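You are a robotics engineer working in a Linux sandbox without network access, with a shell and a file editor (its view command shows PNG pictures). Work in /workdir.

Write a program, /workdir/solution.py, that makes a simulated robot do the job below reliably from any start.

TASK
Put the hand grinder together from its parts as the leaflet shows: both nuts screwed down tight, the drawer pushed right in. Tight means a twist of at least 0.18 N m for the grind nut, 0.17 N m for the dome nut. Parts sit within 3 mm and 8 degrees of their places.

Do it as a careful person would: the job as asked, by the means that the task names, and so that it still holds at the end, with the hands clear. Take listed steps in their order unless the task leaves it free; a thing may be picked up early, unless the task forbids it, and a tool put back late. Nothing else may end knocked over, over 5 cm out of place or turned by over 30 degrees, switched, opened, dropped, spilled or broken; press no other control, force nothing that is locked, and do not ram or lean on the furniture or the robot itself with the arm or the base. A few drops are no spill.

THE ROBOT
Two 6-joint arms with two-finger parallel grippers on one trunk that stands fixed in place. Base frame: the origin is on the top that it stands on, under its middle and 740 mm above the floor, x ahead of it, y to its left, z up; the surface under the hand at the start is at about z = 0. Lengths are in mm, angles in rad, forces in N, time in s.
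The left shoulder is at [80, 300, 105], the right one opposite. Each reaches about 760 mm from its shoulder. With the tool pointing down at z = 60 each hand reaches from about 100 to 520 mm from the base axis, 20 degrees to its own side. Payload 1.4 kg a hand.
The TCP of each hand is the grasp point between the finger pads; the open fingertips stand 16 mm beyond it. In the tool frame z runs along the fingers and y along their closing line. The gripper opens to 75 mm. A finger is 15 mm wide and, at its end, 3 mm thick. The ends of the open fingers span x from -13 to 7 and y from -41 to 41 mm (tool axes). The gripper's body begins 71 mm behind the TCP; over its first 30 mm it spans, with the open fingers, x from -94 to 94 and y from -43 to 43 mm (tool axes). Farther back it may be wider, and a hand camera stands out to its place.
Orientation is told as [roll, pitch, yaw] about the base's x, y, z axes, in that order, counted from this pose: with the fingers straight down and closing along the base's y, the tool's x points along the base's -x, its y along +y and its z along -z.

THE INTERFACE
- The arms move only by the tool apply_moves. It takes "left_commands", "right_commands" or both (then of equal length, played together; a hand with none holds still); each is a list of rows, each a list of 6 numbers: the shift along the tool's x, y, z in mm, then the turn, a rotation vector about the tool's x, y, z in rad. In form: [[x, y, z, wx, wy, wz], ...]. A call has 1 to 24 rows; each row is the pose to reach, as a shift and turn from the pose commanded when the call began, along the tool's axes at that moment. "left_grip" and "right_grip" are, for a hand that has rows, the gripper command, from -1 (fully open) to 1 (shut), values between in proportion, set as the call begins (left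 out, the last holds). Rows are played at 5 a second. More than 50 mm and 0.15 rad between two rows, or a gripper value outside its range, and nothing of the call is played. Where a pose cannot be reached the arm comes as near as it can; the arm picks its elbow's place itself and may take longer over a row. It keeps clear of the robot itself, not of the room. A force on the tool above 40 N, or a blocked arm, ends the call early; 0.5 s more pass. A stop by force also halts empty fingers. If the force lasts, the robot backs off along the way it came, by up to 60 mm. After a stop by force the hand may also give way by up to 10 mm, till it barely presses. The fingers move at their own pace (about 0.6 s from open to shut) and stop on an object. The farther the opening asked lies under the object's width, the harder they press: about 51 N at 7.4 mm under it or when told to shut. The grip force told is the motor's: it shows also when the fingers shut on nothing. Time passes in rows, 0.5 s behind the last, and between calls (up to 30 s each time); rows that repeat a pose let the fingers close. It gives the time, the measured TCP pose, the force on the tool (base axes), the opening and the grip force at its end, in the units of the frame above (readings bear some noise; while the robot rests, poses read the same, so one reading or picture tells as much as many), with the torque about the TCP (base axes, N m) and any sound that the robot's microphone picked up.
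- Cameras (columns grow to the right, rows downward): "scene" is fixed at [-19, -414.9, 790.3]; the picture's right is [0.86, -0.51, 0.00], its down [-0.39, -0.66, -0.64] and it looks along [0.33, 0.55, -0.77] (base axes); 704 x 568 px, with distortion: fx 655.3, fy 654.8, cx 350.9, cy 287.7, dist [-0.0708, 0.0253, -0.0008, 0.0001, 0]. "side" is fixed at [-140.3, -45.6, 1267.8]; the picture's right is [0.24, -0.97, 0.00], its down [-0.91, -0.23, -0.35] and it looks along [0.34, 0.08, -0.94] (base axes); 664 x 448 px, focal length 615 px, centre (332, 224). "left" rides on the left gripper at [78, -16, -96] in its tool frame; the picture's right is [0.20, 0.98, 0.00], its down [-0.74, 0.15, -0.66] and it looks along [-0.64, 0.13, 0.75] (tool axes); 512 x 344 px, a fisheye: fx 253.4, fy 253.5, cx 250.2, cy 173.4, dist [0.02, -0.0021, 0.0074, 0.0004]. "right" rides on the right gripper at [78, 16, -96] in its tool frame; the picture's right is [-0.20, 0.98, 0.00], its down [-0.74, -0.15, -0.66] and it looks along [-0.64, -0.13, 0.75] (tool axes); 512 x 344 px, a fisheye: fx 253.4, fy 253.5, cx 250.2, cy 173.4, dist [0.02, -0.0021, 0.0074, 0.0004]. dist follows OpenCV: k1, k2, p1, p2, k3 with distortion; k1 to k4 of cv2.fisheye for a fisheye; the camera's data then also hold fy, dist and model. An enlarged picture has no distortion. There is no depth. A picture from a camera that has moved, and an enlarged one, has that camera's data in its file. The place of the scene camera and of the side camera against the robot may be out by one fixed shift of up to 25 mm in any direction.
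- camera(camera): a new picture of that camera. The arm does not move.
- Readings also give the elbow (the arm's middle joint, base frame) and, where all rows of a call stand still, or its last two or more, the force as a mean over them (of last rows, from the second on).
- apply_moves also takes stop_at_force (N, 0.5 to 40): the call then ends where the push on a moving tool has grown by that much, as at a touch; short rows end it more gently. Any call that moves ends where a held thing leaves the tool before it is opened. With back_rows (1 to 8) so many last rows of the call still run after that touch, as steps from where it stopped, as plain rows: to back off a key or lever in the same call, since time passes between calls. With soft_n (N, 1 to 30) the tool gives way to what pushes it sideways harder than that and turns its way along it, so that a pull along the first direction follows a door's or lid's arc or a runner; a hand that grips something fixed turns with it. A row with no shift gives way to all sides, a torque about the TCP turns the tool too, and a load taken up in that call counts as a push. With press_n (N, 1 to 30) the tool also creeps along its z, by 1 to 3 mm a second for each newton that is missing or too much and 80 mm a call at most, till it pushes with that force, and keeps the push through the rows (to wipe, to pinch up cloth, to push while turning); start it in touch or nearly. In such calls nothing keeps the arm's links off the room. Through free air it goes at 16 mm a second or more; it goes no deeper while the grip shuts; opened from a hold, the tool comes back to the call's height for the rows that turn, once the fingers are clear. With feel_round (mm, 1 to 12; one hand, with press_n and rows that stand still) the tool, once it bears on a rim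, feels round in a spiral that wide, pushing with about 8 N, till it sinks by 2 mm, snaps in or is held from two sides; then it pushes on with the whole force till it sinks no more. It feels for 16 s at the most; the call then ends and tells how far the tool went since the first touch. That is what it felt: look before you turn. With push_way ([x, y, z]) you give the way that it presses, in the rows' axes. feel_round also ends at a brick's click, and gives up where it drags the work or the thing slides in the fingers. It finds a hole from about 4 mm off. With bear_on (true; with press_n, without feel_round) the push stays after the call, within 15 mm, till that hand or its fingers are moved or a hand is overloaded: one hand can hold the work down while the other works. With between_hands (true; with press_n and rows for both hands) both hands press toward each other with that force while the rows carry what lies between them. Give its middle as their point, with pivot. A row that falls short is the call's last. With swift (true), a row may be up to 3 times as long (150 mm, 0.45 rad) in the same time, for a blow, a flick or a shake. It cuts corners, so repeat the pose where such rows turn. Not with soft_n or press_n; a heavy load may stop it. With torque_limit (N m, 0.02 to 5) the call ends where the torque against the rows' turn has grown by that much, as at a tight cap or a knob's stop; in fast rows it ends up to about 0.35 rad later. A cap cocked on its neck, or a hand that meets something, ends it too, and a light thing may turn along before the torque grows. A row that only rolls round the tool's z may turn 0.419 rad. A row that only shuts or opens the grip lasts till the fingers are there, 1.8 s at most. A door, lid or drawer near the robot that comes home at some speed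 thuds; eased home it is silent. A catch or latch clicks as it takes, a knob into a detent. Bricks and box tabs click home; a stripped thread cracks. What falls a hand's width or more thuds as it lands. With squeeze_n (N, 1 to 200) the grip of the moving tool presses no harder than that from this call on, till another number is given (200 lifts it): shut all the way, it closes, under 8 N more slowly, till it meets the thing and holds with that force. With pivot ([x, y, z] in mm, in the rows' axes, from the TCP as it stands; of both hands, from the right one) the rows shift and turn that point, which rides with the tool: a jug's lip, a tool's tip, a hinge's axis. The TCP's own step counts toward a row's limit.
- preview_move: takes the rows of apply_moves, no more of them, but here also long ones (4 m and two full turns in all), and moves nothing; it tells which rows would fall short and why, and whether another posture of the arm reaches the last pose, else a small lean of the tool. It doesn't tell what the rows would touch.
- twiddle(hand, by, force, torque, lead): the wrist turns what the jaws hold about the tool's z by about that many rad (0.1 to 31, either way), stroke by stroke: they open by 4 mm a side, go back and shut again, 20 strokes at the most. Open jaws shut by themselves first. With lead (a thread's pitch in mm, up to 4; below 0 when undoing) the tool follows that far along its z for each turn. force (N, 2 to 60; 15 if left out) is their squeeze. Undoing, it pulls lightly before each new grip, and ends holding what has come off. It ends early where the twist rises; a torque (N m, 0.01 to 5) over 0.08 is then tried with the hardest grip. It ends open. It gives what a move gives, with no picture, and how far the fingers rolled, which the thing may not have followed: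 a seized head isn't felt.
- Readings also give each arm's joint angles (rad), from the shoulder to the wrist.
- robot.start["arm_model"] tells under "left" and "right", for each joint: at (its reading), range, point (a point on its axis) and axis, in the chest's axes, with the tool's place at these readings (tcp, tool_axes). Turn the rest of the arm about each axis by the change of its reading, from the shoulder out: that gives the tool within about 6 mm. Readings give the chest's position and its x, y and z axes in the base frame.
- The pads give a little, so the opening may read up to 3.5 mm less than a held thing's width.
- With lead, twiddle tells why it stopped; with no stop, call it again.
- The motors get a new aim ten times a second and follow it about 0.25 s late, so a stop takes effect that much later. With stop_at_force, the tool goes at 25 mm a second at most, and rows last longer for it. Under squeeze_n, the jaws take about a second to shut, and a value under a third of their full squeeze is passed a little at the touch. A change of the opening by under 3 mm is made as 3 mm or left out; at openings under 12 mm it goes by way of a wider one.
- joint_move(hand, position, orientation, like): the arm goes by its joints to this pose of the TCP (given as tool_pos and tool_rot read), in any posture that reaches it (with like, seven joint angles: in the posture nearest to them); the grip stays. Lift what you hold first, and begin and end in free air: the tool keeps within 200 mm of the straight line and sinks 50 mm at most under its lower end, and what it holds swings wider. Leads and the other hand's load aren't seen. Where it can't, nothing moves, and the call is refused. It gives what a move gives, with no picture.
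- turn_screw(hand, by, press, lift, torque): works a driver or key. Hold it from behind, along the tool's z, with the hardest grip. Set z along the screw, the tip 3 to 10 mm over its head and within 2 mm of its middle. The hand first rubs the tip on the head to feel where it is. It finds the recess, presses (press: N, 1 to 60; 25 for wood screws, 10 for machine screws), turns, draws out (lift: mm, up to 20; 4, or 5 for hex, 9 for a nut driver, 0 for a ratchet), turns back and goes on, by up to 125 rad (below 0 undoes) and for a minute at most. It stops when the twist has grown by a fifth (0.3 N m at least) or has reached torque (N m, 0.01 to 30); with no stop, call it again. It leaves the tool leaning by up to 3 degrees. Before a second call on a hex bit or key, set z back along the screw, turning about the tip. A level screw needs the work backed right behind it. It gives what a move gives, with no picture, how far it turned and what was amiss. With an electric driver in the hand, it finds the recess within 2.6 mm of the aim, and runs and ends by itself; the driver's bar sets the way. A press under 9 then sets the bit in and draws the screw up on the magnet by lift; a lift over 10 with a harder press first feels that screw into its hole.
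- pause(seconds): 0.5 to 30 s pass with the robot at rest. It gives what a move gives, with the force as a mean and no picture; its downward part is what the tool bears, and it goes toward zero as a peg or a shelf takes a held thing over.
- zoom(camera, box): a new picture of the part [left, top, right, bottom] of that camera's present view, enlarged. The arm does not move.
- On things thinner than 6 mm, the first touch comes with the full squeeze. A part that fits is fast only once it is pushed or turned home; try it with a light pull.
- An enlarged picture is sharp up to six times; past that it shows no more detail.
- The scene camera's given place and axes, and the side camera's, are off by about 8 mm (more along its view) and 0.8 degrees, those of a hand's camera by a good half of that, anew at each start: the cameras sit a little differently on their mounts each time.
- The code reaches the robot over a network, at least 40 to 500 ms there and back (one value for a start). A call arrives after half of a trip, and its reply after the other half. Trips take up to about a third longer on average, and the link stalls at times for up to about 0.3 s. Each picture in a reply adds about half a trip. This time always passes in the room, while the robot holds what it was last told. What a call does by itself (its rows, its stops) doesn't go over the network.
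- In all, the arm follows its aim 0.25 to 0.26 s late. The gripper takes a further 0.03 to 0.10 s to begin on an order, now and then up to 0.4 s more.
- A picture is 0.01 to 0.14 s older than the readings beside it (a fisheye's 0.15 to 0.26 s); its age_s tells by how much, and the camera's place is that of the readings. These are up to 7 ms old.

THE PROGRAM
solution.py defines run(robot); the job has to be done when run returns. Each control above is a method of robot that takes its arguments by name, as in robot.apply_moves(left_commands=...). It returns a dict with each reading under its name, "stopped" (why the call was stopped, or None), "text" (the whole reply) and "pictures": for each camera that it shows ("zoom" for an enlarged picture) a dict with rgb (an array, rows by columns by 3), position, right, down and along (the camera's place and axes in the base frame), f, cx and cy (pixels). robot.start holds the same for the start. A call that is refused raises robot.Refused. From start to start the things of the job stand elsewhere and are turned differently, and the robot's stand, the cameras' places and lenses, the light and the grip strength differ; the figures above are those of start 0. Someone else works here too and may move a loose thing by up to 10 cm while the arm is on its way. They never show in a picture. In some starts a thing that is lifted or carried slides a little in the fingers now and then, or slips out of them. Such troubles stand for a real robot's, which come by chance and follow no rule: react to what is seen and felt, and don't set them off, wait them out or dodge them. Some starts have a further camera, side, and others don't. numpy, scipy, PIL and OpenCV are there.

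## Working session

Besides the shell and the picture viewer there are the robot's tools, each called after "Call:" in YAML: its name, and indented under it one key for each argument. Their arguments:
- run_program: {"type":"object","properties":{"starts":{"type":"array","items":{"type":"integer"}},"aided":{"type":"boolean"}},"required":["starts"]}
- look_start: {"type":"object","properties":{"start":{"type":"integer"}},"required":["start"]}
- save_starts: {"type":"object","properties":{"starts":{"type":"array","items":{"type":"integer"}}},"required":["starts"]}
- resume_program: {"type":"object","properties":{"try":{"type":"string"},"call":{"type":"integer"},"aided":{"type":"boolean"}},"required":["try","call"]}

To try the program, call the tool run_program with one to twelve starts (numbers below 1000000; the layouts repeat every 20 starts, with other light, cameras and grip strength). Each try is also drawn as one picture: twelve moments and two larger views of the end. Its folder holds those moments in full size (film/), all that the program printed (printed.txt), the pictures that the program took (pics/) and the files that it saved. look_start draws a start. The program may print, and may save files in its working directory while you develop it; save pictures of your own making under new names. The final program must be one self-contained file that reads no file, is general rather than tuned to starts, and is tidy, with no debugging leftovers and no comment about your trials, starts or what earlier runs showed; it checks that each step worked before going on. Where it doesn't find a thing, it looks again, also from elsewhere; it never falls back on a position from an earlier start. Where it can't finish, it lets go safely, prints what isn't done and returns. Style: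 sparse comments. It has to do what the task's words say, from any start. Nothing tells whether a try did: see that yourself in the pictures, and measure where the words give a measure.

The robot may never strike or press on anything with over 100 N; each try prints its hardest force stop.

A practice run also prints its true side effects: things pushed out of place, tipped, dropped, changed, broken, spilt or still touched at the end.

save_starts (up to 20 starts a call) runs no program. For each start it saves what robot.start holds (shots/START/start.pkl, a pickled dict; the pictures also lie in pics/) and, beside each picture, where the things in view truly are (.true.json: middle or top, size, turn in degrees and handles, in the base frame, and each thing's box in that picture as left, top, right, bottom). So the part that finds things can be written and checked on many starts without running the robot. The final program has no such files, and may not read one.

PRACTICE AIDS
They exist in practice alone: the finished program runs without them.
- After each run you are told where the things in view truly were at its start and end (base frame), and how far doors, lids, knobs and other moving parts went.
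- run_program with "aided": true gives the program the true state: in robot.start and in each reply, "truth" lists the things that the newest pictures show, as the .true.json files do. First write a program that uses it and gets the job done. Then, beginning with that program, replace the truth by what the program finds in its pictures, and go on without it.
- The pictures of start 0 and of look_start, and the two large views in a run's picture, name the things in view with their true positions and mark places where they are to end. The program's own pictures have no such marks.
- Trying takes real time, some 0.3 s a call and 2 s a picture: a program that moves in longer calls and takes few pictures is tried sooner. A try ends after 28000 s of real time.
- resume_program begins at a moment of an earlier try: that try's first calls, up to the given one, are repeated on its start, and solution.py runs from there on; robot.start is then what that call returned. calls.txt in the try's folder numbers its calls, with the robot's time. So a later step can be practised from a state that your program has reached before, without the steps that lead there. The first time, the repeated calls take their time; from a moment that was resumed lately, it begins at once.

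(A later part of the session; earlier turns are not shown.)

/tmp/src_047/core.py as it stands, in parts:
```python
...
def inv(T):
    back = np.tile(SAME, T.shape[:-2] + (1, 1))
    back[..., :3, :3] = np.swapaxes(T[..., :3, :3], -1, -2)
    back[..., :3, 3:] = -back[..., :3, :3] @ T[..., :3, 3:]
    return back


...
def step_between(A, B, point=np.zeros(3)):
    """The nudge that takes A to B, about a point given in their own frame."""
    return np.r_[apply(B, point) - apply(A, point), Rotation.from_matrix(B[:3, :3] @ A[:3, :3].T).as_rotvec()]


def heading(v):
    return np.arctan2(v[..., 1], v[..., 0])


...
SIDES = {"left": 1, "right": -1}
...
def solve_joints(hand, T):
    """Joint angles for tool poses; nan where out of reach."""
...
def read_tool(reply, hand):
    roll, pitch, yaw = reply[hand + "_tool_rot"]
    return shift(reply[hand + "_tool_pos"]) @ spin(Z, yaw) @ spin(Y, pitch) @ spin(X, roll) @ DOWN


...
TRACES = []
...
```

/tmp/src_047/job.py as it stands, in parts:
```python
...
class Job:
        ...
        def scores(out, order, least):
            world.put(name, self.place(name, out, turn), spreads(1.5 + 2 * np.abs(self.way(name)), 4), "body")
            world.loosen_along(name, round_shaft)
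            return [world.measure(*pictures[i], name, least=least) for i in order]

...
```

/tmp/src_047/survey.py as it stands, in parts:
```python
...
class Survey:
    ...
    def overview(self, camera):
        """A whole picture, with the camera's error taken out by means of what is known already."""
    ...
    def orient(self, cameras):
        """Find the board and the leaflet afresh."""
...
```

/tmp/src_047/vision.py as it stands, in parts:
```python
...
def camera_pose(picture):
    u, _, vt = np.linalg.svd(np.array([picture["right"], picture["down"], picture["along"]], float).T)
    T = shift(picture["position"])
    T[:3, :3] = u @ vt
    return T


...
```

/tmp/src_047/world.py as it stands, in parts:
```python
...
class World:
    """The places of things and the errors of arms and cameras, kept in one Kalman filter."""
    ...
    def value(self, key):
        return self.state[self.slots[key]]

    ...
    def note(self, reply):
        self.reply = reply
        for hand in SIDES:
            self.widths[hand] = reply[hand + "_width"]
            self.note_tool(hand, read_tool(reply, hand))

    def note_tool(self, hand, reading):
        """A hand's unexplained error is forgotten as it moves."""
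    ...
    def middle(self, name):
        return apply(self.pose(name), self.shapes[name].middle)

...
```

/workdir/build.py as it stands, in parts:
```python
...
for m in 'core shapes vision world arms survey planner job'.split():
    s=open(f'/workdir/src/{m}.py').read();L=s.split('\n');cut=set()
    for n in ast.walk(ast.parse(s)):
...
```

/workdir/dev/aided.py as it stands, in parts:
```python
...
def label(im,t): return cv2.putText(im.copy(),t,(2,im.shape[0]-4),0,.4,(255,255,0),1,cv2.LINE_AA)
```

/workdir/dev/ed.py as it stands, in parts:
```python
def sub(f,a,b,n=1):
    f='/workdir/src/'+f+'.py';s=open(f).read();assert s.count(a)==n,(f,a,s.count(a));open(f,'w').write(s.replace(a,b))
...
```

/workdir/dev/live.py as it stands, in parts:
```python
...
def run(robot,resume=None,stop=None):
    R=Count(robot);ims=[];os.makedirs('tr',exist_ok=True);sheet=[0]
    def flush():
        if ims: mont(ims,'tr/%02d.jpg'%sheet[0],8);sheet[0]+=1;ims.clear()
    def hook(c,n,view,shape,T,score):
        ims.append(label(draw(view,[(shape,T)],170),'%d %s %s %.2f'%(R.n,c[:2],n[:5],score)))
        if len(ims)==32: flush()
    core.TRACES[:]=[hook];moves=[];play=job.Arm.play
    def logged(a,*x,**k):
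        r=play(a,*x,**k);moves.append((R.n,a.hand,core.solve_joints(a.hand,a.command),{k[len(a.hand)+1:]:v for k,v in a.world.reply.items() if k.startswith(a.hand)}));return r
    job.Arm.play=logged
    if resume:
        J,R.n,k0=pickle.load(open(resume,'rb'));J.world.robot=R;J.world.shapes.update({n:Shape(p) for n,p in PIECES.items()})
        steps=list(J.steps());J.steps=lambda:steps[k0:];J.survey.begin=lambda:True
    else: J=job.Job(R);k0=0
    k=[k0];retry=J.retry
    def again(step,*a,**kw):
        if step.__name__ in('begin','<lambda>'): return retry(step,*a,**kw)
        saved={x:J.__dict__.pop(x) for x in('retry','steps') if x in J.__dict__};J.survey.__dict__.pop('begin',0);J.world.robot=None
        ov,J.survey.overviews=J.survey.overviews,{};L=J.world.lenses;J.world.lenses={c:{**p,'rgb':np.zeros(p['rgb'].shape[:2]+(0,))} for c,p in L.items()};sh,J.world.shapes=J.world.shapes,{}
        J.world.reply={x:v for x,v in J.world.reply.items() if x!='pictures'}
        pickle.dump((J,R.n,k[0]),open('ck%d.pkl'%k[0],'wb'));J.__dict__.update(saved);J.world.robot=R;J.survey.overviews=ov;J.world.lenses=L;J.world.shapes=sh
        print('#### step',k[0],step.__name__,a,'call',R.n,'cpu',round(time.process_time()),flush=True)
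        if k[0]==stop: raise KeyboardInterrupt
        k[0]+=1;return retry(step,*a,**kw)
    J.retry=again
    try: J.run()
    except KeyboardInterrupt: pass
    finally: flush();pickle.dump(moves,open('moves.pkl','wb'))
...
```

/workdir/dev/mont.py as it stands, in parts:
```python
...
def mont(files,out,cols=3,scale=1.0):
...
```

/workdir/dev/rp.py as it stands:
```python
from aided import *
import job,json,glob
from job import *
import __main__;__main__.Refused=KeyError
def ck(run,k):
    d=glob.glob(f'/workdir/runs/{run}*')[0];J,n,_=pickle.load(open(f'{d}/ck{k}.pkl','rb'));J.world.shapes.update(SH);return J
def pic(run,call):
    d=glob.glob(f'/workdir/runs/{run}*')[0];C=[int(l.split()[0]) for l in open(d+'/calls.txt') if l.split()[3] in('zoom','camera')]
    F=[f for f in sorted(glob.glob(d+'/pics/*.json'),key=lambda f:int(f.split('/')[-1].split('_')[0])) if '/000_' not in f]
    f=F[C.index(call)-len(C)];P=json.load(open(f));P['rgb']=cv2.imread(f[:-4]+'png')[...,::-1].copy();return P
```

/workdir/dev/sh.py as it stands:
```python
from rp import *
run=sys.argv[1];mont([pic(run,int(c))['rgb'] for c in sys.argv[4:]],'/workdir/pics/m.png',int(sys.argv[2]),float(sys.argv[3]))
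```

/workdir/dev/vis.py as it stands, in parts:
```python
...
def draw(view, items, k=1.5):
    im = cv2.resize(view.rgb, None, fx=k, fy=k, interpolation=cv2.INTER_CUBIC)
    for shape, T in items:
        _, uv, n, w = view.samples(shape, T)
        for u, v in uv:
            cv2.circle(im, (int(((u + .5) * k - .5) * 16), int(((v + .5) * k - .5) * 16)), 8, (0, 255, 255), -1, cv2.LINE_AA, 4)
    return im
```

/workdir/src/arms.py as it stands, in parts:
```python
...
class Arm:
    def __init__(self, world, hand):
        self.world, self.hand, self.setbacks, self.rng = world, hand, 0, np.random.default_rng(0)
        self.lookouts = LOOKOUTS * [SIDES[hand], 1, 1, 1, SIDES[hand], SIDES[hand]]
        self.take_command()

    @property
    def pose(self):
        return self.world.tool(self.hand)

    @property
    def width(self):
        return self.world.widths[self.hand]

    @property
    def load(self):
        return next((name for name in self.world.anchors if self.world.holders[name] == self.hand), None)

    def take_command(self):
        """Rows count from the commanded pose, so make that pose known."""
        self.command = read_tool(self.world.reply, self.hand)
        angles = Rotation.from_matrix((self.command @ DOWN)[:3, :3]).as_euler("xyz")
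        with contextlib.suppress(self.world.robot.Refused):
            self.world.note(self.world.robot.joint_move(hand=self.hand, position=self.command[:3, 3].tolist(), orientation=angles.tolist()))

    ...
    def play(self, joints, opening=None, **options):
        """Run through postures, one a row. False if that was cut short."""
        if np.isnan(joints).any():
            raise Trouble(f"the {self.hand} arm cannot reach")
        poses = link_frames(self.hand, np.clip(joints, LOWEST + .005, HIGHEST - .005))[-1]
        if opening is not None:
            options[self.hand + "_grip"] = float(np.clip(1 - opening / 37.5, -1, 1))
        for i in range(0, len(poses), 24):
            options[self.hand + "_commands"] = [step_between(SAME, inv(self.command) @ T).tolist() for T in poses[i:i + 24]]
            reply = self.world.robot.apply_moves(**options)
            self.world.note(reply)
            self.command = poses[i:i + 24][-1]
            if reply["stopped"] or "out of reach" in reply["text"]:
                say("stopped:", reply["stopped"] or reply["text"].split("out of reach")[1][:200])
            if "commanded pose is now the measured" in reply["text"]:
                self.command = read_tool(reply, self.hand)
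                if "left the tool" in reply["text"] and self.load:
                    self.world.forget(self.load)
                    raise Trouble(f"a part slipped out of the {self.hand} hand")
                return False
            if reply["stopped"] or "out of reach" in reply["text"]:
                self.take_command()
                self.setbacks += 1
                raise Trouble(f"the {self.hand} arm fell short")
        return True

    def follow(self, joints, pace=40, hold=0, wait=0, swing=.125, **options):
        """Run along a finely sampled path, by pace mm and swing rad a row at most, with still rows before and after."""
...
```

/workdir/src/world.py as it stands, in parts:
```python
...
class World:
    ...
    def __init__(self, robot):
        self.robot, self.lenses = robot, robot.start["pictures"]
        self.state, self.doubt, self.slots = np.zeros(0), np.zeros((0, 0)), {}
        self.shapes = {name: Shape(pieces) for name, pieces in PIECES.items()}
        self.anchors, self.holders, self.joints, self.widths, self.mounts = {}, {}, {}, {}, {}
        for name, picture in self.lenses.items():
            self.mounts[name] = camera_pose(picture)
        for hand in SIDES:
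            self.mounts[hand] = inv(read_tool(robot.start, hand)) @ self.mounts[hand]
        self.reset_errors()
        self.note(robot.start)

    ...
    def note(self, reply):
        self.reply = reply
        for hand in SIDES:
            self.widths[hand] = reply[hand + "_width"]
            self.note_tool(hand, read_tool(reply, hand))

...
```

```bash
cd /workdir && cat > solution.py <<'E'
import sys;sys.path.insert(0,'/workdir/src')
from job import *
np.set_printoptions(precision=1,suppress=True)
def run(robot):
    w=World(robot);a=Arm(w,'right');H=np.array([.5,.1,1.5,1.,.2,.3]);H2=np.array([.1,-.1,1.8,.6,-.4,-1.2])
    def go(q): a.follow(np.linspace(solve_joints('right',a.command),q,40),42,hold=1)
    def err(t): s=step_between(a.command,read_tool(w.reply,'right'));print(t,s[:3],s[3:]/DEG,w.reply['t'])
    def sync():
        ang=Rotation.from_matrix((a.command@DOWN)[:3,:3]).as_euler('xyz')
        w.note(robot.joint_move(hand='right',position=a.command[:3,3].tolist(),orientation=ang.tolist(),like=w.reply['right_joint angles']))
    for k in range(6): go(H2);go(H);k%2 and err('H2-H')
    sync();err('sync');print(w.reply['text'][:150].replace('\n','|'))
    for k in range(6): go(a.lookouts[0]);go(H);k%2 and err('park-H')
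    sync();err('sync')
    for k in range(3):
        for i in (0,1,2,3,0): go(a.lookouts[i])
        go(H);err('lookouts-H')
    sync();err('sync')
    for k in range(3):
        for i in (0,1,2,3,0): go(a.lookouts[i])
        sync();go(H);err('lookouts-sync-H')
    for k in range(40): go(H+(k%2==0)*np.array([.01,.004,.01,.02,.01,.02]))
    err('small');sync();err('sync')
E
```

```text
(no output)
```

Call:
run_program:
  starts: [105]
  aided: true

```text
start 105: the program ran to its end; ended at 329 s after 120 calls; force stops 0; side effects: none; picture: runs/050_start105/film.png
truly, at the start (base frame, mm): hand grinder body middle [384.0, 21.0, 93.0], turned -85.0 degrees; cone burr middle [331.0, 252.0, 21.0], turned -78.0 degrees; ring burr middle [249.0, 7.0, 20.0], turned 43.0 degrees; copper hopper middle [424.0, 227.0, 36.0], turned -85.0 degrees; lock ring middle [311.0, 120.0, 15.0], turned 36.0 degrees; hand grinder crank middle [313.0, -190.0, 28.0], turned 81.0 degrees; hand grinder drawer middle [431.0, -141.0, 31.0], turned -85.0 degrees; grind nut middle [255.0, -92.0, 15.0], turned -85.0 degrees; dome nut middle [228.0, -182.0, 20.0], turned 118.0 degrees; green staff t-shirt middle [349.0, 478.0, 40.0], its own corners (two of the hem, then the upper outer ends) [[426.0, 378.0, 2.0], [228.0, 478.0, 2.0], [236.0, 462.0, 19.0], [401.0, 486.0, 1.0]], the middle of its top edge [270.0, 524.0, 11.0], 14% lying open; grinder parts board middle [346.0, 17.0, 5.0], turned -85.0 degrees; grinder leaflet middle [623.0, 18.0, 133.0], turned -83.0 degrees; coffee filter bag middle [812.0, 159.0, 168.0], turned 108.0 degrees
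truly, at the end (base frame, mm): hand grinder body middle [384.0, 21.0, 93.0], turned -85.0 degrees; cone burr middle [331.0, 252.0, 21.0], turned -78.0 degrees; ring burr middle [249.0, 7.0, 20.0], turned 43.0 degrees; copper hopper middle [424.0, 227.0, 36.0], turned -85.0 degrees; lock ring middle [311.0, 120.0, 15.0], turned 36.0 degrees; hand grinder crank middle [313.0, -190.0, 28.0], turned 81.0 degrees; hand grinder drawer middle [431.0, -141.0, 31.0], turned -85.0 degrees; grind nut middle [255.0, -92.0, 15.0], turned -85.0 degrees; dome nut middle [228.0, -182.0, 20.0], turned 118.0 degrees; green staff t-shirt middle [349.0, 478.0, 40.0], its own corners (two of the hem, then the upper outer ends) [[426.0, 378.0, 2.0], [228.0, 478.0, 2.0], [236.0, 462.0, 19.0], [401.0, 486.0, 1.0]], the middle of its top edge [270.0, 524.0, 11.0], 14% lying open; grinder parts board middle [346.0, 17.0, 5.0], turned -85.0 degrees; grinder leaflet middle [623.0, 18.0, 133.0], turned -83.0 degrees; label roll middle [784.0, 391.0, 189.0], turned 97.0 degrees; coffee filter bag middle [812.0, 159.0, 168.0], turned 108.0 degrees
H2-H [0.4 0.2 0.2] [ 0.4 -0.1  0.3] 14.0
H2-H [ 1.5  0.9 -2. ] [ 0.3 -0.1  0.1] 26.6
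H2-H [ 0.7 -1.5  0.4] [ 0.  -0.2  0.2] 39.1
sync [ 0.3 -0.   0.7] [ 0.1 -0.2  0.3] 40.0
t: 40.0|left_tool_pos: [396.9, 296.2, 118.8]|left_tool_rot: [-0.005, 0.021, 0.0]|left_ft_force: [1.1, -0.6, -1.5]|left_wrist_torque: [-0.02, 0.0, -0.0
park-H [-1.4 -1.6 -2. ] [ 0.2  0.5 -0.2] 59.1
park-H [-1.6 -0.4 -0.8] [-0.   0.5 -0.1] 78.1
park-H [-1.1 -0.2  0.7] [ 0.   0.2 -0.1] 97.0
sync [-0.7  0.1  0.8] [ 0.1  0.1 -0.2] 98.0
lookouts-H [-2.  -1.   0.9] [ 0.2  0.2 -0.4] 128.1
lookouts-H [-0.8 -0.3 -0.8] [-0.1  0.5 -0.1] 158.1
lookouts-H [-3.1 -1.4 -0.1] [-0.   0.5 -0.1] 188.4
sync [-1.9 -0.7 -0.4] [ 0.1  0.3 -0.2] 189.3
lookouts-sync-H [-4.  -1.  -1.1] [0.2 0.3 0. ] 220.2
lookouts-sync-H [-1.2 -0.1  1.3] [ 0.1  0.3 -0.1] 251.6
lookouts-sync-H [-2.3 -0.4 -0.1] [ 0.3  0.5 -0.2] 282.6
small [-2.5 -1.  -0.3] [-0.6  0.5 -0.2] 327.8
sync [-1.  -0.2  0.3] [-0.2  0.  -0.1] 328.7
```

```bash
cd /workdir && cat > solution.py <<'E'
import sys;sys.path.insert(0,'/workdir/src')
from job import *
np.set_printoptions(precision=1,suppress=True)
def run(robot):
    w=World(robot);b=Arm(w,'left');a=Arm(w,'right');H=np.array([.5,.1,1.5,1.,.2,.3])
    def go(q,a=a,**k): return a.follow(np.linspace(solve_joints(a.hand,a.command),q,40),42,hold=1,**k)
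    def err(t): s=step_between(a.command,read_tool(w.reply,'right'));print(t,s[:3],s[3:]/DEG)
    go(b.lookouts[0],b)
    for mode in ('stop','stop+reset','joint_move','plain'):
        go(H);a.take_command()
        for k in range(5):
            go(a.lookouts[0]);k%2 or err(mode)
            q=b.lookouts[0]+(k%2==0)*np.array([0,.15,-.1,0,0,0])
            if 'stop' in mode:
                with contextlib.redirect_stdout(None): r=go(q,b,stop_at_force=.5)
                r and print('not stopped')
                if 'reset' in mode and not r: a.command=read_tool(w.reply,'right')
            elif mode=='plain': go(q,b)
            else: b.take_command()
            go(H)
E
```

```text
(no output)
```

Call:
run_program:
  starts: [105]
  aided: true

```text
start 105: the program crashed; ended at 16 s after 8 calls; force stops 0; side effects: none; picture: runs/051_start105/film.png
truly, at the start (base frame, mm): hand grinder body middle [384.0, 21.0, 93.0], turned -85.0 degrees; cone burr middle [331.0, 252.0, 21.0], turned -78.0 degrees; ring burr middle [249.0, 7.0, 20.0], turned 43.0 degrees; copper hopper middle [424.0, 227.0, 36.0], turned -85.0 degrees; lock ring middle [311.0, 120.0, 15.0], turned 36.0 degrees; hand grinder crank middle [313.0, -190.0, 28.0], turned 81.0 degrees; hand grinder drawer middle [431.0, -141.0, 31.0], turned -85.0 degrees; grind nut middle [255.0, -92.0, 15.0], turned -85.0 degrees; dome nut middle [228.0, -182.0, 20.0], turned 118.0 degrees; green staff t-shirt middle [349.0, 478.0, 40.0], its own corners (two of the hem, then the upper outer ends) [[426.0, 378.0, 2.0], [228.0, 478.0, 2.0], [236.0, 462.0, 19.0], [401.0, 486.0, 1.0]], the middle of its top edge [270.0, 524.0, 11.0], 14% lying open; grinder parts board middle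 [346.0, 17.0, 5.0], turned -85.0 degrees; grinder leaflet middle [623.0, 18.0, 133.0], turned -83.0 degrees; coffee filter bag middle [812.0, 159.0, 168.0], turned 108.0 degrees
truly, at the end (base frame, mm): hand grinder body middle [384.0, 21.0, 93.0], turned -85.0 degrees; cone burr middle [331.0, 252.0, 21.0], turned -78.0 degrees; ring burr middle [249.0, 7.0, 20.0], turned 43.0 degrees; copper hopper middle [424.0, 227.0, 36.0], turned -85.0 degrees; lock ring middle [311.0, 120.0, 15.0], turned 36.0 degrees; hand grinder crank middle [313.0, -190.0, 28.0], turned 81.0 degrees; hand grinder drawer middle [431.0, -141.0, 31.0], turned -85.0 degrees; grind nut middle [255.0, -92.0, 15.0], turned -85.0 degrees; dome nut middle [228.0, -182.0, 20.0], turned 118.0 degrees; green staff t-shirt middle [349.0, 478.0, 40.0], its own corners (two of the hem, then the upper outer ends) [[426.0, 378.0, 2.0], [228.0, 478.0, 2.0], [236.0, 462.0, 19.0], [401.0, 486.0, 1.0]], the middle of its top edge [270.0, 524.0, 11.0], 14% lying open
stop [ 1.8 -0.4  0. ] [-0.4 -0.2  0. ]
Traceback (most recent call last):
  File "solution.py", line 15, in run
    with contextlib.redirect_stdout(None): r=go(q,b,stop_at_force=.5)
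                                             ~~^^^^^^^^^^^^^^^^^^^^^^
  File "solution.py", line 6, in go
    def go(q,a=a,**k): return a.follow(np.linspace(solve_joints(a.hand,a.command),q,40),42,hold=1,**k)
                              ~~~~~~~~^^^^^^^^^^^^^^^^^^^^^^^^^^^^^^^^^^^^^^^^^^^^^^^^^^^^^^^^^^^^^^^^
  File "/workdir/src/arms.py", line 83, in follow
    return self.play(np.array([np.interp(marks, rows, column) for column in joints.T]).T, **options)
           ~~~~~~~~~^^^^^^^^^^^^^^^^^^^^^^^^^^^^^^^^^^^^^^^^^^^^^^^^^^^^^^^^^^^^^^^^^^^^^^^^^^^^^^^^
  File "/workdir/src/arms.py", line 71, in play
    raise Trouble(f"the {self.hand} arm fell short")
world.Trouble: the left arm fell short
```

```bash
cd /workdir && grep -h "stopped:" runs/04[348]*/log.txt | cut -c1-260 | sed 's/[0-9.]\+/N/g' | sort | uniq -c | sort -rn | head -12; cat > solution.py <<'E'
import sys;sys.path.insert(0,'/workdir/src')
from job import *
np.set_printoptions(precision=1,suppress=True)
def run(robot):
    w=World(robot);b=Arm(w,'left');a=Arm(w,'right');H=np.array([.5,.1,1.5,1.,.2,.3])
    def go(q,a=a,**k): return a.follow(np.linspace(solve_joints(a.hand,a.command),q,40),42,hold=1,**k)
    def err(t): s=step_between(a.command,read_tool(w.reply,'right'));print(t,s[:3],s[3:]/DEG)
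    go(H*[-1,1,1,1,-1,-1]+[.5,0,0,0,0,0],b)
    for mode in ('stop','stop+reset','joint_move','plain'):
        go(H);a.take_command()
        for k in range(6):
            go(a.lookouts[0]);k%2 and err(mode)
            if mode=='joint_move': b.take_command()
            else:
                r=robot.apply_moves(left_commands=[[0,0,0,(-1)**k*.03*i,0,0] for i in range(1,9)],**({'torque_limit':.02} if 'stop' in mode else {}));w.note(r)
                k or print(r['stopped'])
                if 'reset' in mode and r['stopped']: a.command=read_tool(w.reply,'right')
            go(H)
E
```

```text
     29 stopped: stopped in row N (left hand): the torque grew by the amount asked; the commanded pose is now the measured one
      3 stopped: , approached as far as the arm can: row N (row N: the arm would meet the robot's body; short by N mm and N rad)
      1 stopped: stopped in row N (right hand): the force on the tool passed its limit at N N (the readings are from after the stop); the commanded pose is now the measured one
```

Call:
run_program:
  starts: [105]
  aided: true

```text
start 105: the program ran to its end; ended at 306 s after 83 calls; force stops 0; side effects: none; picture: runs/052_start105/film.png
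truly, at the start (base frame, mm): hand grinder body middle [384.0, 21.0, 93.0], turned -85.0 degrees; cone burr middle [331.0, 252.0, 21.0], turned -78.0 degrees; ring burr middle [249.0, 7.0, 20.0], turned 43.0 degrees; copper hopper middle [424.0, 227.0, 36.0], turned -85.0 degrees; lock ring middle [311.0, 120.0, 15.0], turned 36.0 degrees; hand grinder crank middle [313.0, -190.0, 28.0], turned 81.0 degrees; hand grinder drawer middle [431.0, -141.0, 31.0], turned -85.0 degrees; grind nut middle [255.0, -92.0, 15.0], turned -85.0 degrees; dome nut middle [228.0, -182.0, 20.0], turned 118.0 degrees; green staff t-shirt middle [349.0, 478.0, 40.0], its own corners (two of the hem, then the upper outer ends) [[426.0, 378.0, 2.0], [228.0, 478.0, 2.0], [236.0, 462.0, 19.0], [401.0, 486.0, 1.0]], the middle of its top edge [270.0, 524.0, 11.0], 14% lying open; grinder parts board middle [346.0, 17.0, 5.0], turned -85.0 degrees; grinder leaflet middle [623.0, 18.0, 133.0], turned -83.0 degrees; coffee filter bag middle [812.0, 159.0, 168.0], turned 108.0 degrees
truly, at the end (base frame, mm): hand grinder body middle [384.0, 21.0, 93.0], turned -85.0 degrees; cone burr middle [331.0, 252.0, 21.0], turned -78.0 degrees; ring burr middle [249.0, 7.0, 20.0], turned 43.0 degrees; copper hopper middle [424.0, 227.0, 36.0], turned -85.0 degrees; lock ring middle [311.0, 120.0, 15.0], turned 36.0 degrees; hand grinder crank middle [313.0, -190.0, 28.0], turned 81.0 degrees; hand grinder drawer middle [431.0, -141.0, 31.0], turned -85.0 degrees; grind nut middle [255.0, -92.0, 15.0], turned -85.0 degrees; dome nut middle [228.0, -182.0, 20.0], turned 118.0 degrees; green staff t-shirt middle [349.0, 478.0, 40.0], its own corners (two of the hem, then the upper outer ends)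 [[426.0, 378.0, 2.0], [228.0, 478.0, 2.0], [236.0, 462.0, 19.0], [401.0, 486.0, 1.0]], the middle of its top edge [270.0, 524.0, 11.0], 14% lying open; grinder parts board middle [346.0, 17.0, 5.0], turned -85.0 degrees; grinder leaflet middle [623.0, 18.0, 133.0], turned -83.0 degrees; label roll middle [784.0, 391.0, 189.0], turned 97.0 degrees; label printer cover middle [782.0, 496.0, 246.0], turned to -0.0 degrees (shut 0.0, open 100.0); coffee filter bag middle [812.0, 159.0, 168.0], turned 108.0 degrees; print key of the label printer middle [842.0, 503.0, 273.0], slid to -0.0 (shut 0.0, open 3.0)
truly, parts that move: label printer cover turns from 0 (shut) to 100 (open) degrees: -0 at the start, -0 to -0 on the way, -0 at the end; print key of the label printer slides from 0 (shut) to 3 (open) mm: -0 at the start, -0 to -0 on the way, -0 at the end
None
stop [ 2.7 -1.8  0.7] [-0.5 -0.5 -0.1]
stop [ 2.1 -2.1  2.1] [-0.7 -0.6 -0.2]
stop [ 1.4 -0.6 -0.3] [-0.4 -0.3 -0.2]
None
stop+reset [ 2.3 -1.1  0.2] [-0.7 -0.2 -0.2]
stop+reset [ 1.4 -2.7  1. ] [-0.5 -0.2  0.1]
stop+reset [ 0.6 -0.8  0.3] [-0.3 -0.3 -0.2]
joint_move [ 2.9 -1.6  1.7] [-0.6 -0.9 -0.2]
joint_move [1.9 0.2 0.1] [-0.5 -0.2  0. ]
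joint_move [ 1.5 -2.4 -1.5] [-0.5 -0.4 -0. ]
None
plain [ 2.2 -2.1  0.8] [-0.4 -0.4  0.1]
plain [2.2 0.  1.5] [-0.8 -0.6 -0.1]
plain [ 0.3 -0.6  1.2] [-0.4 -0.4 -0. ]
```

```bash
cd /workdir && python3 - <<'E'
s=open('solution.py').read()
s=s.replace("('stop','stop+reset','joint_move','plain')","('stop','stop+reset')").replace("[0,0,0,(-1)**k*.03*i,0,0]","[0,(-1)**k*5*i,0,0,0,0]").replace("'torque_limit':.02","'stop_at_force':.5").replace("k or print(r['stopped'])","print(str(r['stopped'])[:10 if k else 300])")
open('solution.py','w').write(s)
E
```

```text
(no output)
```

Call:
run_program:
  starts: [105]
  aided: true

```text
start 105: the program ran to its end; ended at 135 s after 43 calls; force stops 0; side effects: none; picture: runs/053_start105/film.png
truly, at the start (base frame, mm): hand grinder body middle [384.0, 21.0, 93.0], turned -85.0 degrees; cone burr middle [331.0, 252.0, 21.0], turned -78.0 degrees; ring burr middle [249.0, 7.0, 20.0], turned 43.0 degrees; copper hopper middle [424.0, 227.0, 36.0], turned -85.0 degrees; lock ring middle [311.0, 120.0, 15.0], turned 36.0 degrees; hand grinder crank middle [313.0, -190.0, 28.0], turned 81.0 degrees; hand grinder drawer middle [431.0, -141.0, 31.0], turned -85.0 degrees; grind nut middle [255.0, -92.0, 15.0], turned -85.0 degrees; dome nut middle [228.0, -182.0, 20.0], turned 118.0 degrees; green staff t-shirt middle [349.0, 478.0, 40.0], its own corners (two of the hem, then the upper outer ends) [[426.0, 378.0, 2.0], [228.0, 478.0, 2.0], [236.0, 462.0, 19.0], [401.0, 486.0, 1.0]], the middle of its top edge [270.0, 524.0, 11.0], 14% lying open; grinder parts board middle [346.0, 17.0, 5.0], turned -85.0 degrees; grinder leaflet middle [623.0, 18.0, 133.0], turned -83.0 degrees; coffee filter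 bag middle [812.0, 159.0, 168.0], turned 108.0 degrees
truly, at the end (base frame, mm): hand grinder body middle [384.0, 21.0, 93.0], turned -85.0 degrees; cone burr middle [331.0, 252.0, 21.0], turned -78.0 degrees; ring burr middle [249.0, 7.0, 20.0], turned 43.0 degrees; copper hopper middle [424.0, 227.0, 36.0], turned -85.0 degrees; lock ring middle [311.0, 120.0, 15.0], turned 36.0 degrees; hand grinder crank middle [313.0, -190.0, 28.0], turned 81.0 degrees; hand grinder drawer middle [431.0, -141.0, 31.0], turned -85.0 degrees; grind nut middle [255.0, -92.0, 15.0], turned -85.0 degrees; dome nut middle [228.0, -182.0, 20.0], turned 118.0 degrees; green staff t-shirt middle [349.0, 478.0, 40.0], its own corners (two of the hem, then the upper outer ends) [[426.0, 378.0, 2.0], [228.0, 478.0, 2.0], [236.0, 462.0, 19.0], [401.0, 486.0, 1.0]], the middle of its top edge [270.0, 524.0, 11.0], 14% lying open; grinder parts board middle [346.0, 17.0, 5.0], turned -85.0 degrees; grinder leaflet middle [623.0, 18.0, 133.0], turned -83.0 degrees; label roll middle [784.0, 391.0, 189.0], turned 97.0 degrees; label printer cover middle [782.0, 496.0, 246.0], turned to -0.0 degrees (shut 0.0, open 100.0); coffee filter bag middle [812.0, 159.0, 168.0], turned 108.0 degrees; print key of the label printer middle [842.0, 503.0, 273.0], slid to -0.0 (shut 0.0, open 3.0)
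truly, parts that move: label printer cover turns from 0 (shut) to 100 (open) degrees: -0 at the start, -0 to -0 on the way, -0 at the end; print key of the label printer slides from 0 (shut) to 3 (open) mm: -0 at the start, -0 to -0 on the way, -0 at the end
stopped in row 2 (left hand): the force on the tool changed by as much as was asked; the commanded pose now lies on the row's line, as far along as the tool got
stop [ 4.  -1.7  0.4] [-0.7 -0.5 -0.3]
stopped in
stopped in
stop [ 6.7 -3.   0.7] [-1.6 -1.1 -0.5]
stopped in
stopped in
stop [ 9.9 -4.2  1.4] [-2.6 -1.8 -0.5]
stopped in
stopped in row 2 (left hand): the force on the tool changed by as much as was asked; the commanded pose now lies on the row's line, as far along as the tool got
stop+reset [ 2.1 -1.2 -0.7] [-0.1  0.  -0.1]
stopped in
stopped in
stop+reset [ 2.  -2.8  0. ] [-0.4 -0.2 -0.1]
stopped in
stopped in
stop+reset [ 0.5 -1.3 -1.2] [-0.2  0.1 -0.1]
stopped in
```

```bash
cd /workdir && cat > solution.py <<'E'
def run(robot):
    print({k:v for k,v in robot.start.items() if k.startswith('left')}, robot.start['stopped'])
E
PYTHONPATH=dev python3 - <<'E'
from ed import *
sub('world','''self.anchors, self.holders, self.joints, self.widths, self.mounts = {}, {}, {}, {}, {}''','''self.anchors, self.holders, self.joints, self.commands, self.widths, self.mounts = {}, {}, {}, {}, {}, {}''')
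sub('world','''        self.reply = reply
        for hand in SIDES:
''','''        """Take in the readings. A stop of either hand makes the measured poses of both the commanded ones."""
        self.reply = reply
        for hand in SIDES:
            if reply.get("stopped"):
                self.commands[hand] = read_tool(reply, hand)
''')
sub('arms','''    @property
    def width(self):''','''    @property
    def command(self):
        return self.world.commands[self.hand]

    @property
    def width(self):''')
sub('arms','''self.command = read_tool(self.world.reply, self.hand)''','''self.world.commands[self.hand] = read_tool(self.world.reply, self.hand)''')
sub('arms','''            self.world.note(reply)
            self.command = poses[i:i + 24][-1]
''','''            self.world.commands[self.hand] = poses[i:i + 24][-1]
            self.world.note(reply)
''')
sub('arms','''                self.command = read_tool(reply, self.hand)
''','')
E
cat dev/ed.py; sed -i 's/J.world.shapes.update(SH);return J/J.world.shapes.update(SH);J.world.__dict__.setdefault("commands",{a.hand:a.__dict__.get("command") for a in J.arms});return J/' dev/rp.py; sed -i 's/J.world.robot=R;J.world.shapes.update({n/J.world.robot=R;J.world.__dict__.setdefault("commands",{a.hand:a.__dict__.get("command") for a in J.arms});J.world.shapes.update({n/' dev/live.py; grep -n "command" dev/t5.py dev/aided.py | head
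```

```text
def sub(f,a,b,n=1):
    f='/workdir/src/'+f+'.py';s=open(f).read();assert s.count(a)==n,(f,a,s.count(a));open(f,'w').write(s.replace(a,b))
def between(f,a,b,new):
    f='/workdir/src/'+f+'.py';s=open(f).read();i=s.index(a);j=s.index(b,i+1) if b else len(s);open(f,'w').write(s[:i]+new+s[j:])
dev/t5.py:6:    w=pickle.load(open(f'../data/w{s}.pkl','rb'));Arm.take_command=lambda self:None;A=[Arm(w,h) for h in SIDES]
```

Call:
resume_program:
  try: "047_start103"
  call: 107

```text
start 103: the program ran to its end; ended at 173 s after 0 calls; force stops 0; side effects: none; picture: runs/054_start103/film.png
truly, at the start (base frame, mm): hand grinder body middle [384.0, 58.0, 93.0], turned 163.0 degrees; cone burr middle [147.0, 273.0, 16.0], turned 70.0 degrees; ring burr middle [188.0, 8.0, 20.0], turned 110.0 degrees; copper hopper middle [380.0, 239.0, 36.0], turned -138.0 degrees; lock ring middle [246.0, 110.0, 15.0], turned -115.0 degrees; hand grinder crank middle [303.0, -110.0, 28.0], turned -84.0 degrees; hand grinder drawer middle [409.0, -108.0, 31.0], turned -84.0 degrees; grind nut middle [123.0, 4.0, 5.0], turned -39.0 degrees; dome nut middle [147.0, -175.0, 11.0], turned -119.0 degrees; green staff t-shirt middle [333.0, 533.0, 40.0], its own corners (two of the hem, then the upper outer ends) [[410.0, 434.0, 2.0], [213.0, 535.0, 2.0], [220.0, 519.0, 19.0], [385.0, 541.0, 1.0]], the middle of its top edge [254.0, 580.0, 11.0], 14% lying open; grinder leaflet middle [588.0, 114.0, 133.0], turned -87.0 degrees; grinder parts board middle [323.0, 50.0, 5.0], turned -84.0 degrees; label roll middle [767.0, 443.0, 189.0], turned 96.0 degrees; coffee filter bag middle [793.0, 211.0, 168.0], turned 108.0 degrees
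truly, at the end (base frame, mm): hand grinder body middle [384.0, 58.0, 93.0], turned 163.0 degrees; cone burr middle [147.0, 273.0, 16.0], turned 70.0 degrees; ring burr middle [188.0, 8.0, 20.0], turned 110.0 degrees; copper hopper middle [380.0, 239.0, 36.0], turned -138.0 degrees; lock ring middle [246.0, 110.0, 15.0], turned -115.0 degrees; hand grinder crank middle [303.0, -110.0, 28.0], turned -84.0 degrees; hand grinder drawer middle [409.0, -108.0, 31.0], turned -84.0 degrees; grind nut middle [123.0, 4.0, 5.0], turned -39.0 degrees; dome nut middle [147.0, -175.0, 11.0], turned -119.0 degrees; grinder leaflet middle [588.0, 114.0, 133.0], turned -87.0 degrees; grinder parts board middle [323.0, 50.0, 5.0], turned -84.0 degrees; coffee filter bag middle [793.0, 211.0, 168.0], turned 108.0 degrees
{'left_tool_pos': [446.5, 66.8, 116.1], 'left_tool_rot': [-0.021, -0.344, -1.285], 'left_ft_force': [1.3, -1.4, 0.5], 'left_mean force': [0.75, -0.51, 0.31], 'left_wrist_torque': [0.03, -0.01, 0.0], 'left_width': 0.0, 'left_grip_force': 38.7, 'left_joint angles': [0.515, 0.635, 0.0, 1.009, 1.26, 1.318, -0.742], 'left_elbow': [214.1, 213.0, 318.1], "left joints allow a turn about the tool's z of": [1.222, -2.967]} None
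```

```bash
cd /workdir && head -24 runs/047_start103/calls.txt | tr '\n' ';'; ls runs/047_start103/pics | grep png | head -24 | tr '\n' ' '; cd dev; python3 sh.py 047_start103 4 0.8 $(awk '$4=="camera"{print $1}' ../runs/047_start103/calls.txt | head -12); cat aided.py | head -40
```

```text
1 0.8 s joint_move;2 1.7 s joint_move;3 1.9 s camera;4 3.4 s camera;5 10.3 s apply_moves;6 14.8 s apply_moves;7 14.9 s camera;8 20.1 s apply_moves;9 24.6 s apply_moves;10 24.8 s camera;11 26.2 s camera;12 31.1 s camera;13 31.5 s camera;14 32.0 s camera;15 32.4 s camera;16 41.3 s zoom;17 42.2 s zoom;18 43.0 s zoom;19 44.2 s zoom;20 44.5 s zoom;21 44.8 s zoom;22 49.4 s zoom;23 50.1 s zoom;24 50.8 s zoom;000_left.png 000_right.png 000_scene.png 000_side.png 003_scene.png 004_side.png 008_right.png 012_right.png 013_left.png 015_left.png 016_right.png 018_scene.png 019_side.png 020_zoom.png 022_zoom.png 023_zoom.png 024_zoom.png 025_zoom.png 026_zoom.png 027_zoom.png 029_zoom.png 030_zoom.png 031_zoom.png 033_zoom.png import sys;sys.path.insert(0,'/workdir/src')
from arms import *
import pickle,time
from mont import mont
np.set_printoptions(precision=2,suppress=True,linewidth=180)
TN={'body':'hand grinder body','cone burr':'cone burr','ring burr':'ring burr','hopper':'copper hopper','lock ring':'lock ring','crank':'hand grinder crank','drawer':'hand grinder drawer','grind nut':'grind nut','dome nut':'dome nut','board':'grinder parts board','leaflet':'grinder leaflet'}
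SH={k:Shape(v) for k,v in PIECES.items()}
def true_pose(n,o):
    R=spin(Z,np.radians(o['yaw']));m=SH[n].middle.copy()
    if n=='body': m=np.array([0,3.3,83])
    if n=='leaflet': m=np.array([0,96,133])
    return shift(np.array(o['centre'])-apply(R,m))@R
def truth_of(i):
    import json,glob
    th={}
    for f in glob.glob(f'/workdir/shots/{i%20}/pics/*.true.json'):
        for o in json.load(open(f))['things']: th[o['name']]=o
    return {n:th[t] for n,t in TN.items() if t in th}
def draw(view,items,size=None):
    k=(size or view.size)/view.size;im=cv2.resize(view.rgb,None,fx=k,fy=k,interpolation=cv2.INTER_CUBIC)
    for shape,T in items:
        for u,v in view.samples(shape,T)[1]: cv2.circle(im,(int(((u+.5)*k-.5)*16),int(((v+.5)*k-.5)*16)),9,(0,255,255),-1,cv2.LINE_AA,4)
    return im
def label(im,t): return cv2.putText(im.copy(),t,(2,im.shape[0]-4),0,.4,(255,255,0),1,cv2.LINE_AA)
```

View /workdir/pics/m.png

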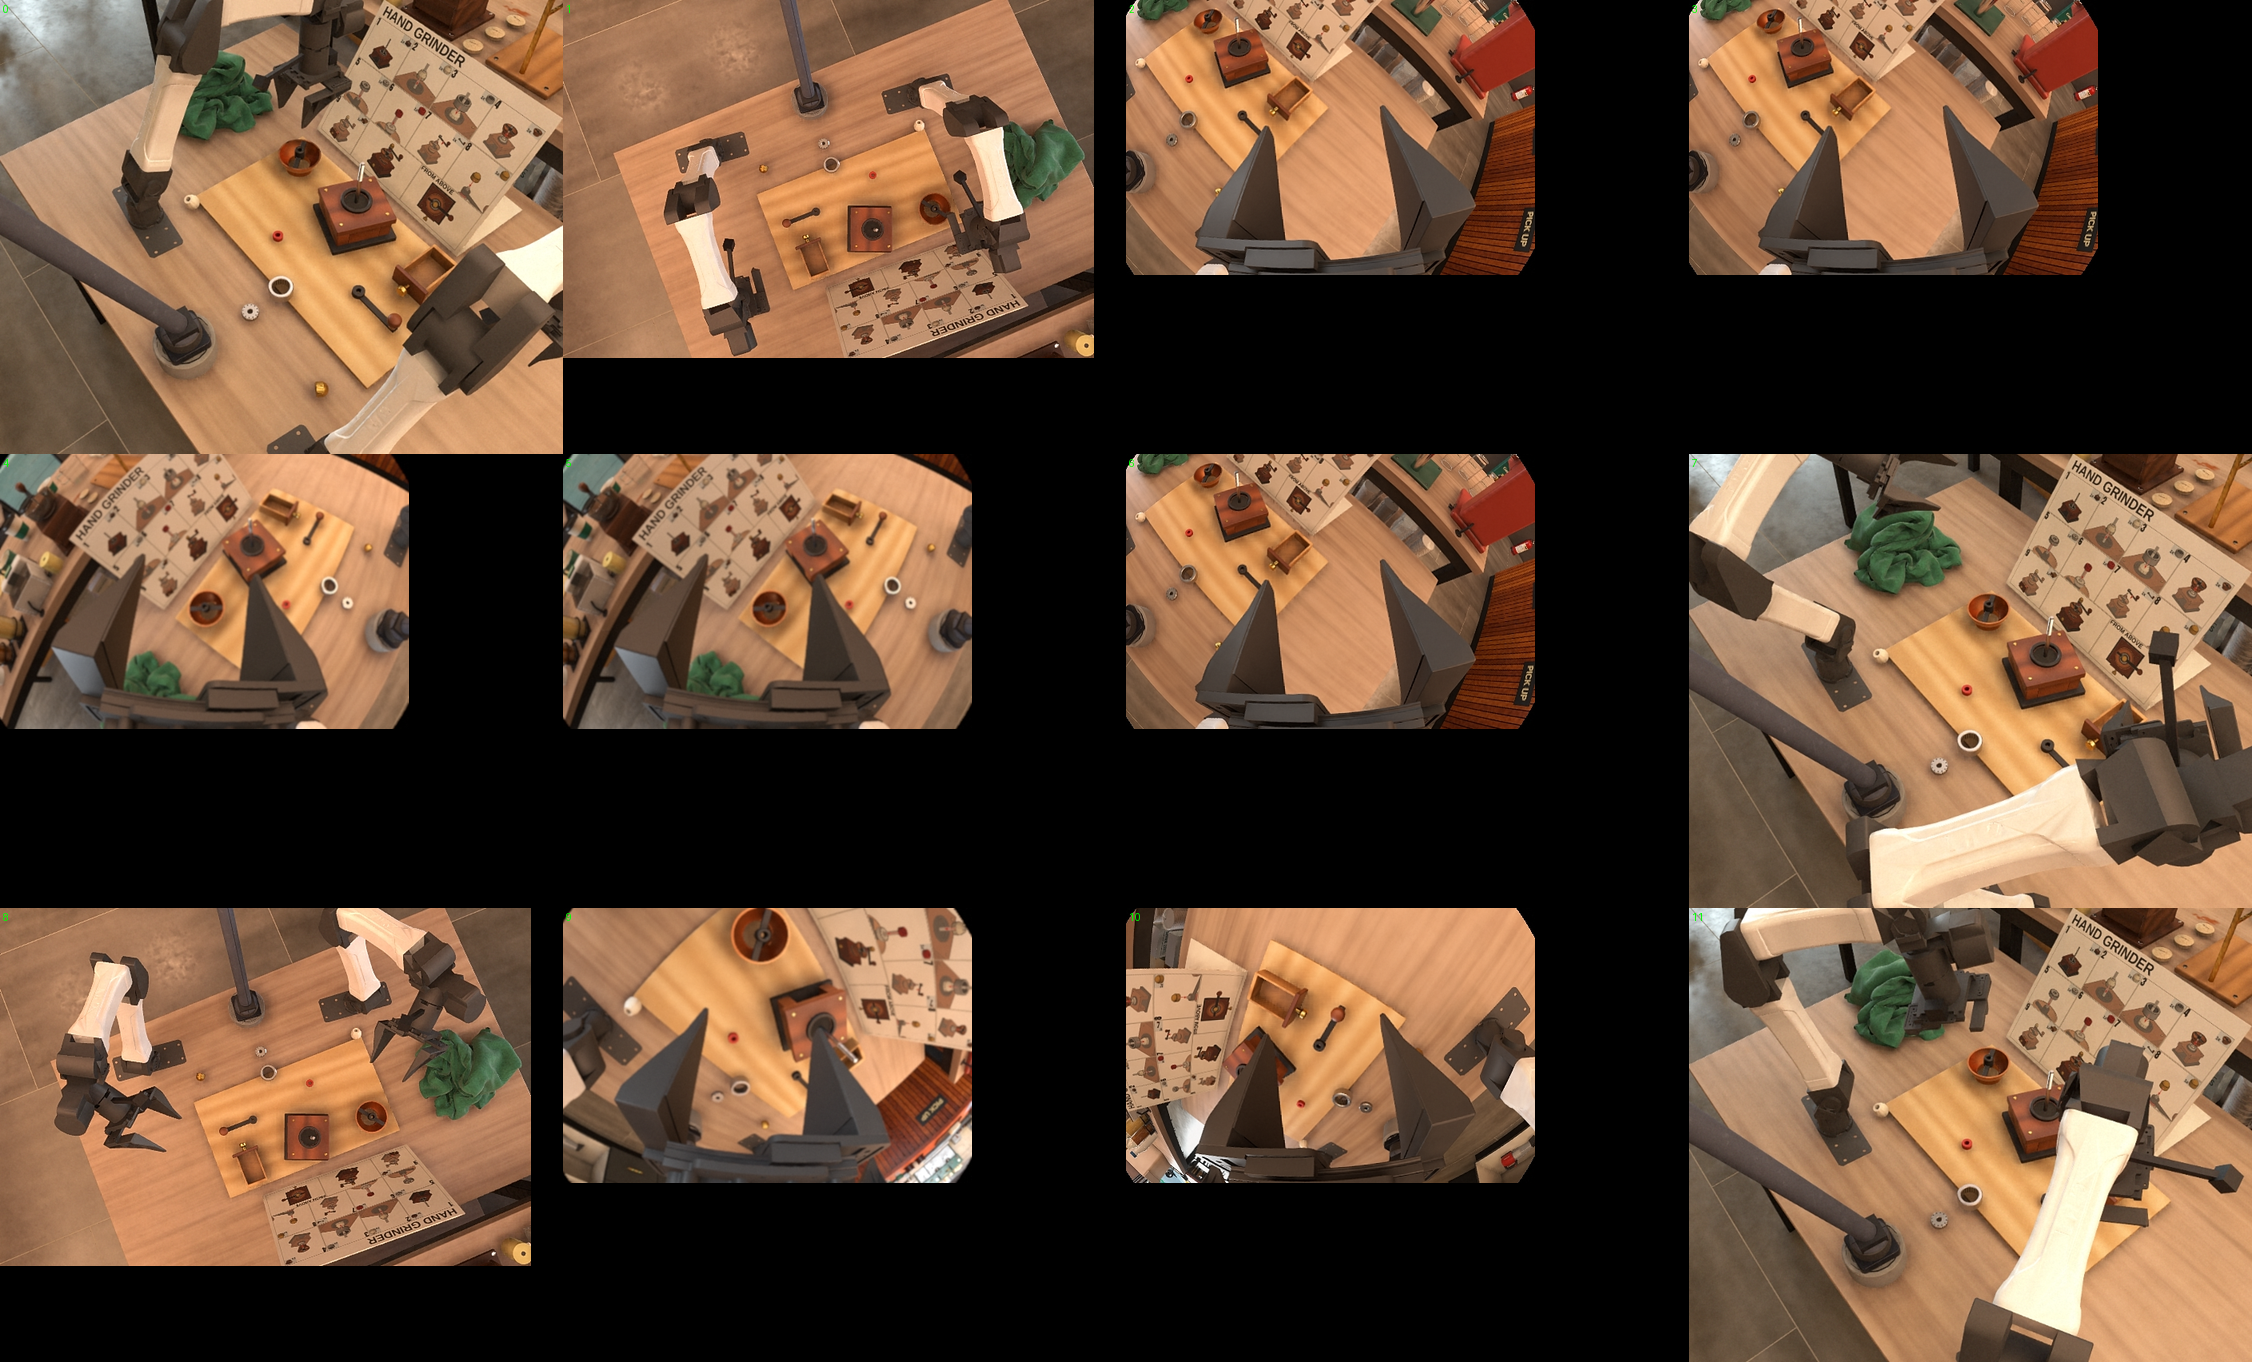

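Call:
save_starts:
  starts: [103]

```text
shots/103: start.pkl, pics/000_scene.true.json, pics/000_right.true.json, pics/000_left.true.json, pics/000_side.true.json
```

```bash
cd /workdir/dev && cat > t23.py <<'E'
from rp import *
import core
run='047_start103';S=pickle.load(open('/workdir/shots/103/start.pkl','rb'))
class R:
    start=S;Refused=KeyError;q=[]
    def camera(s,camera): return {'pictures':{camera:pic(run,s.q.pop(0))}}
    def zoom(s,camera,box): return {'pictures':{'zoom':pic(run,s.q.pop(0))}}
r=R();w=World(r);sv=Survey(w,[]);ims=[]
core.TRACES[:]=[lambda c,n,view,shape,T,score:ims.append(label(draw(view,[(shape,T)],330),'%s %s %.2f'%(c,n,score)))]
def st(t): print(t,w.scores(),w.middle('board'),heading(w.pose('board')[:3,0])/DEG,[(w.value((h,'joints'))/DEG,w.value((h,'base'))[:3]) for h in SIDES])
for h,c in (('right',10),('left',11)): w.note_tool(h,camera_pose(pic(run,c))@inv(w.mounts[h]))
if __name__=='__main__':
    r.q=[10];sv.orient(['right']);st('r')
    r.q=list(range(11,22))
    for c in ('left','left','right','scene','side'): sv.overview(c);st(c)
    mont(ims,'/workdir/pics/m.png',5)
E
python3 t23.py
```

```text
r <f92 b70> [320.51  55.31   5.  ] -83.56338830815423 [(array([0., 0., 0., 0., 0., 0.]), array([0., 0., 0.])), (array([-0.04,  0.29,  0.42,  1.64,  0.05,  0.46]), array([ 0.76, -0.18, -0.54]))]
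left <f77 b59> [322.84  51.07   5.  ] -84.2770527702712 [(array([ 0.44,  0.29,  0.36,  1.1 ,  1.69, -2.11]), array([ 0.79,  0.97, -0.55])), (array([-0.32,  0.28,  0.39,  1.56,  0.41,  0.76]), array([-0.15, -1.05, -0.47]))]
left <f76 b60> [322.85  50.45   5.  ] -84.36752599161044 [(array([ 0.58,  0.31,  0.41,  1.15,  1.94, -1.9 ]), array([ 1.05,  1.14, -0.92])), (array([-0.36,  0.27,  0.39,  1.57,  0.46,  0.79]), array([-0.41, -1.22, -0.45]))]
right <f91 b69> [322.86  50.37   5.  ] -84.39152142061111 [(array([ 0.57,  0.31,  0.41,  1.14,  1.95, -1.9 ]), array([ 1.1 ,  1.14, -0.91])), (array([-0.27,  0.3 ,  0.42,  1.52,  0.41,  0.86]), array([-0.45, -1.21, -0.38]))]
scene <b56> [324.13  49.49   5.  ] -84.85788396972022 [(array([ 0.36,  0.41,  0.43,  0.99,  2.15, -1.71]), array([ 2.42,  1.4 , -0.71])), (array([-0.44,  0.24,  0.39,  1.52,  0.6 ,  1.11]), array([-0.99, -0.81, -0.53]))]
side <b85> [325.32  49.23   5.  ] -84.75410023242056 [(array([ 0.4 ,  0.41,  0.42,  0.93,  2.14, -1.79]), array([ 2.92,  1.  , -0.74])), (array([-0.41,  0.3 ,  0.41,  1.41,  0.55,  1.06]), array([-0.21, -1.06, -0.45]))]
```

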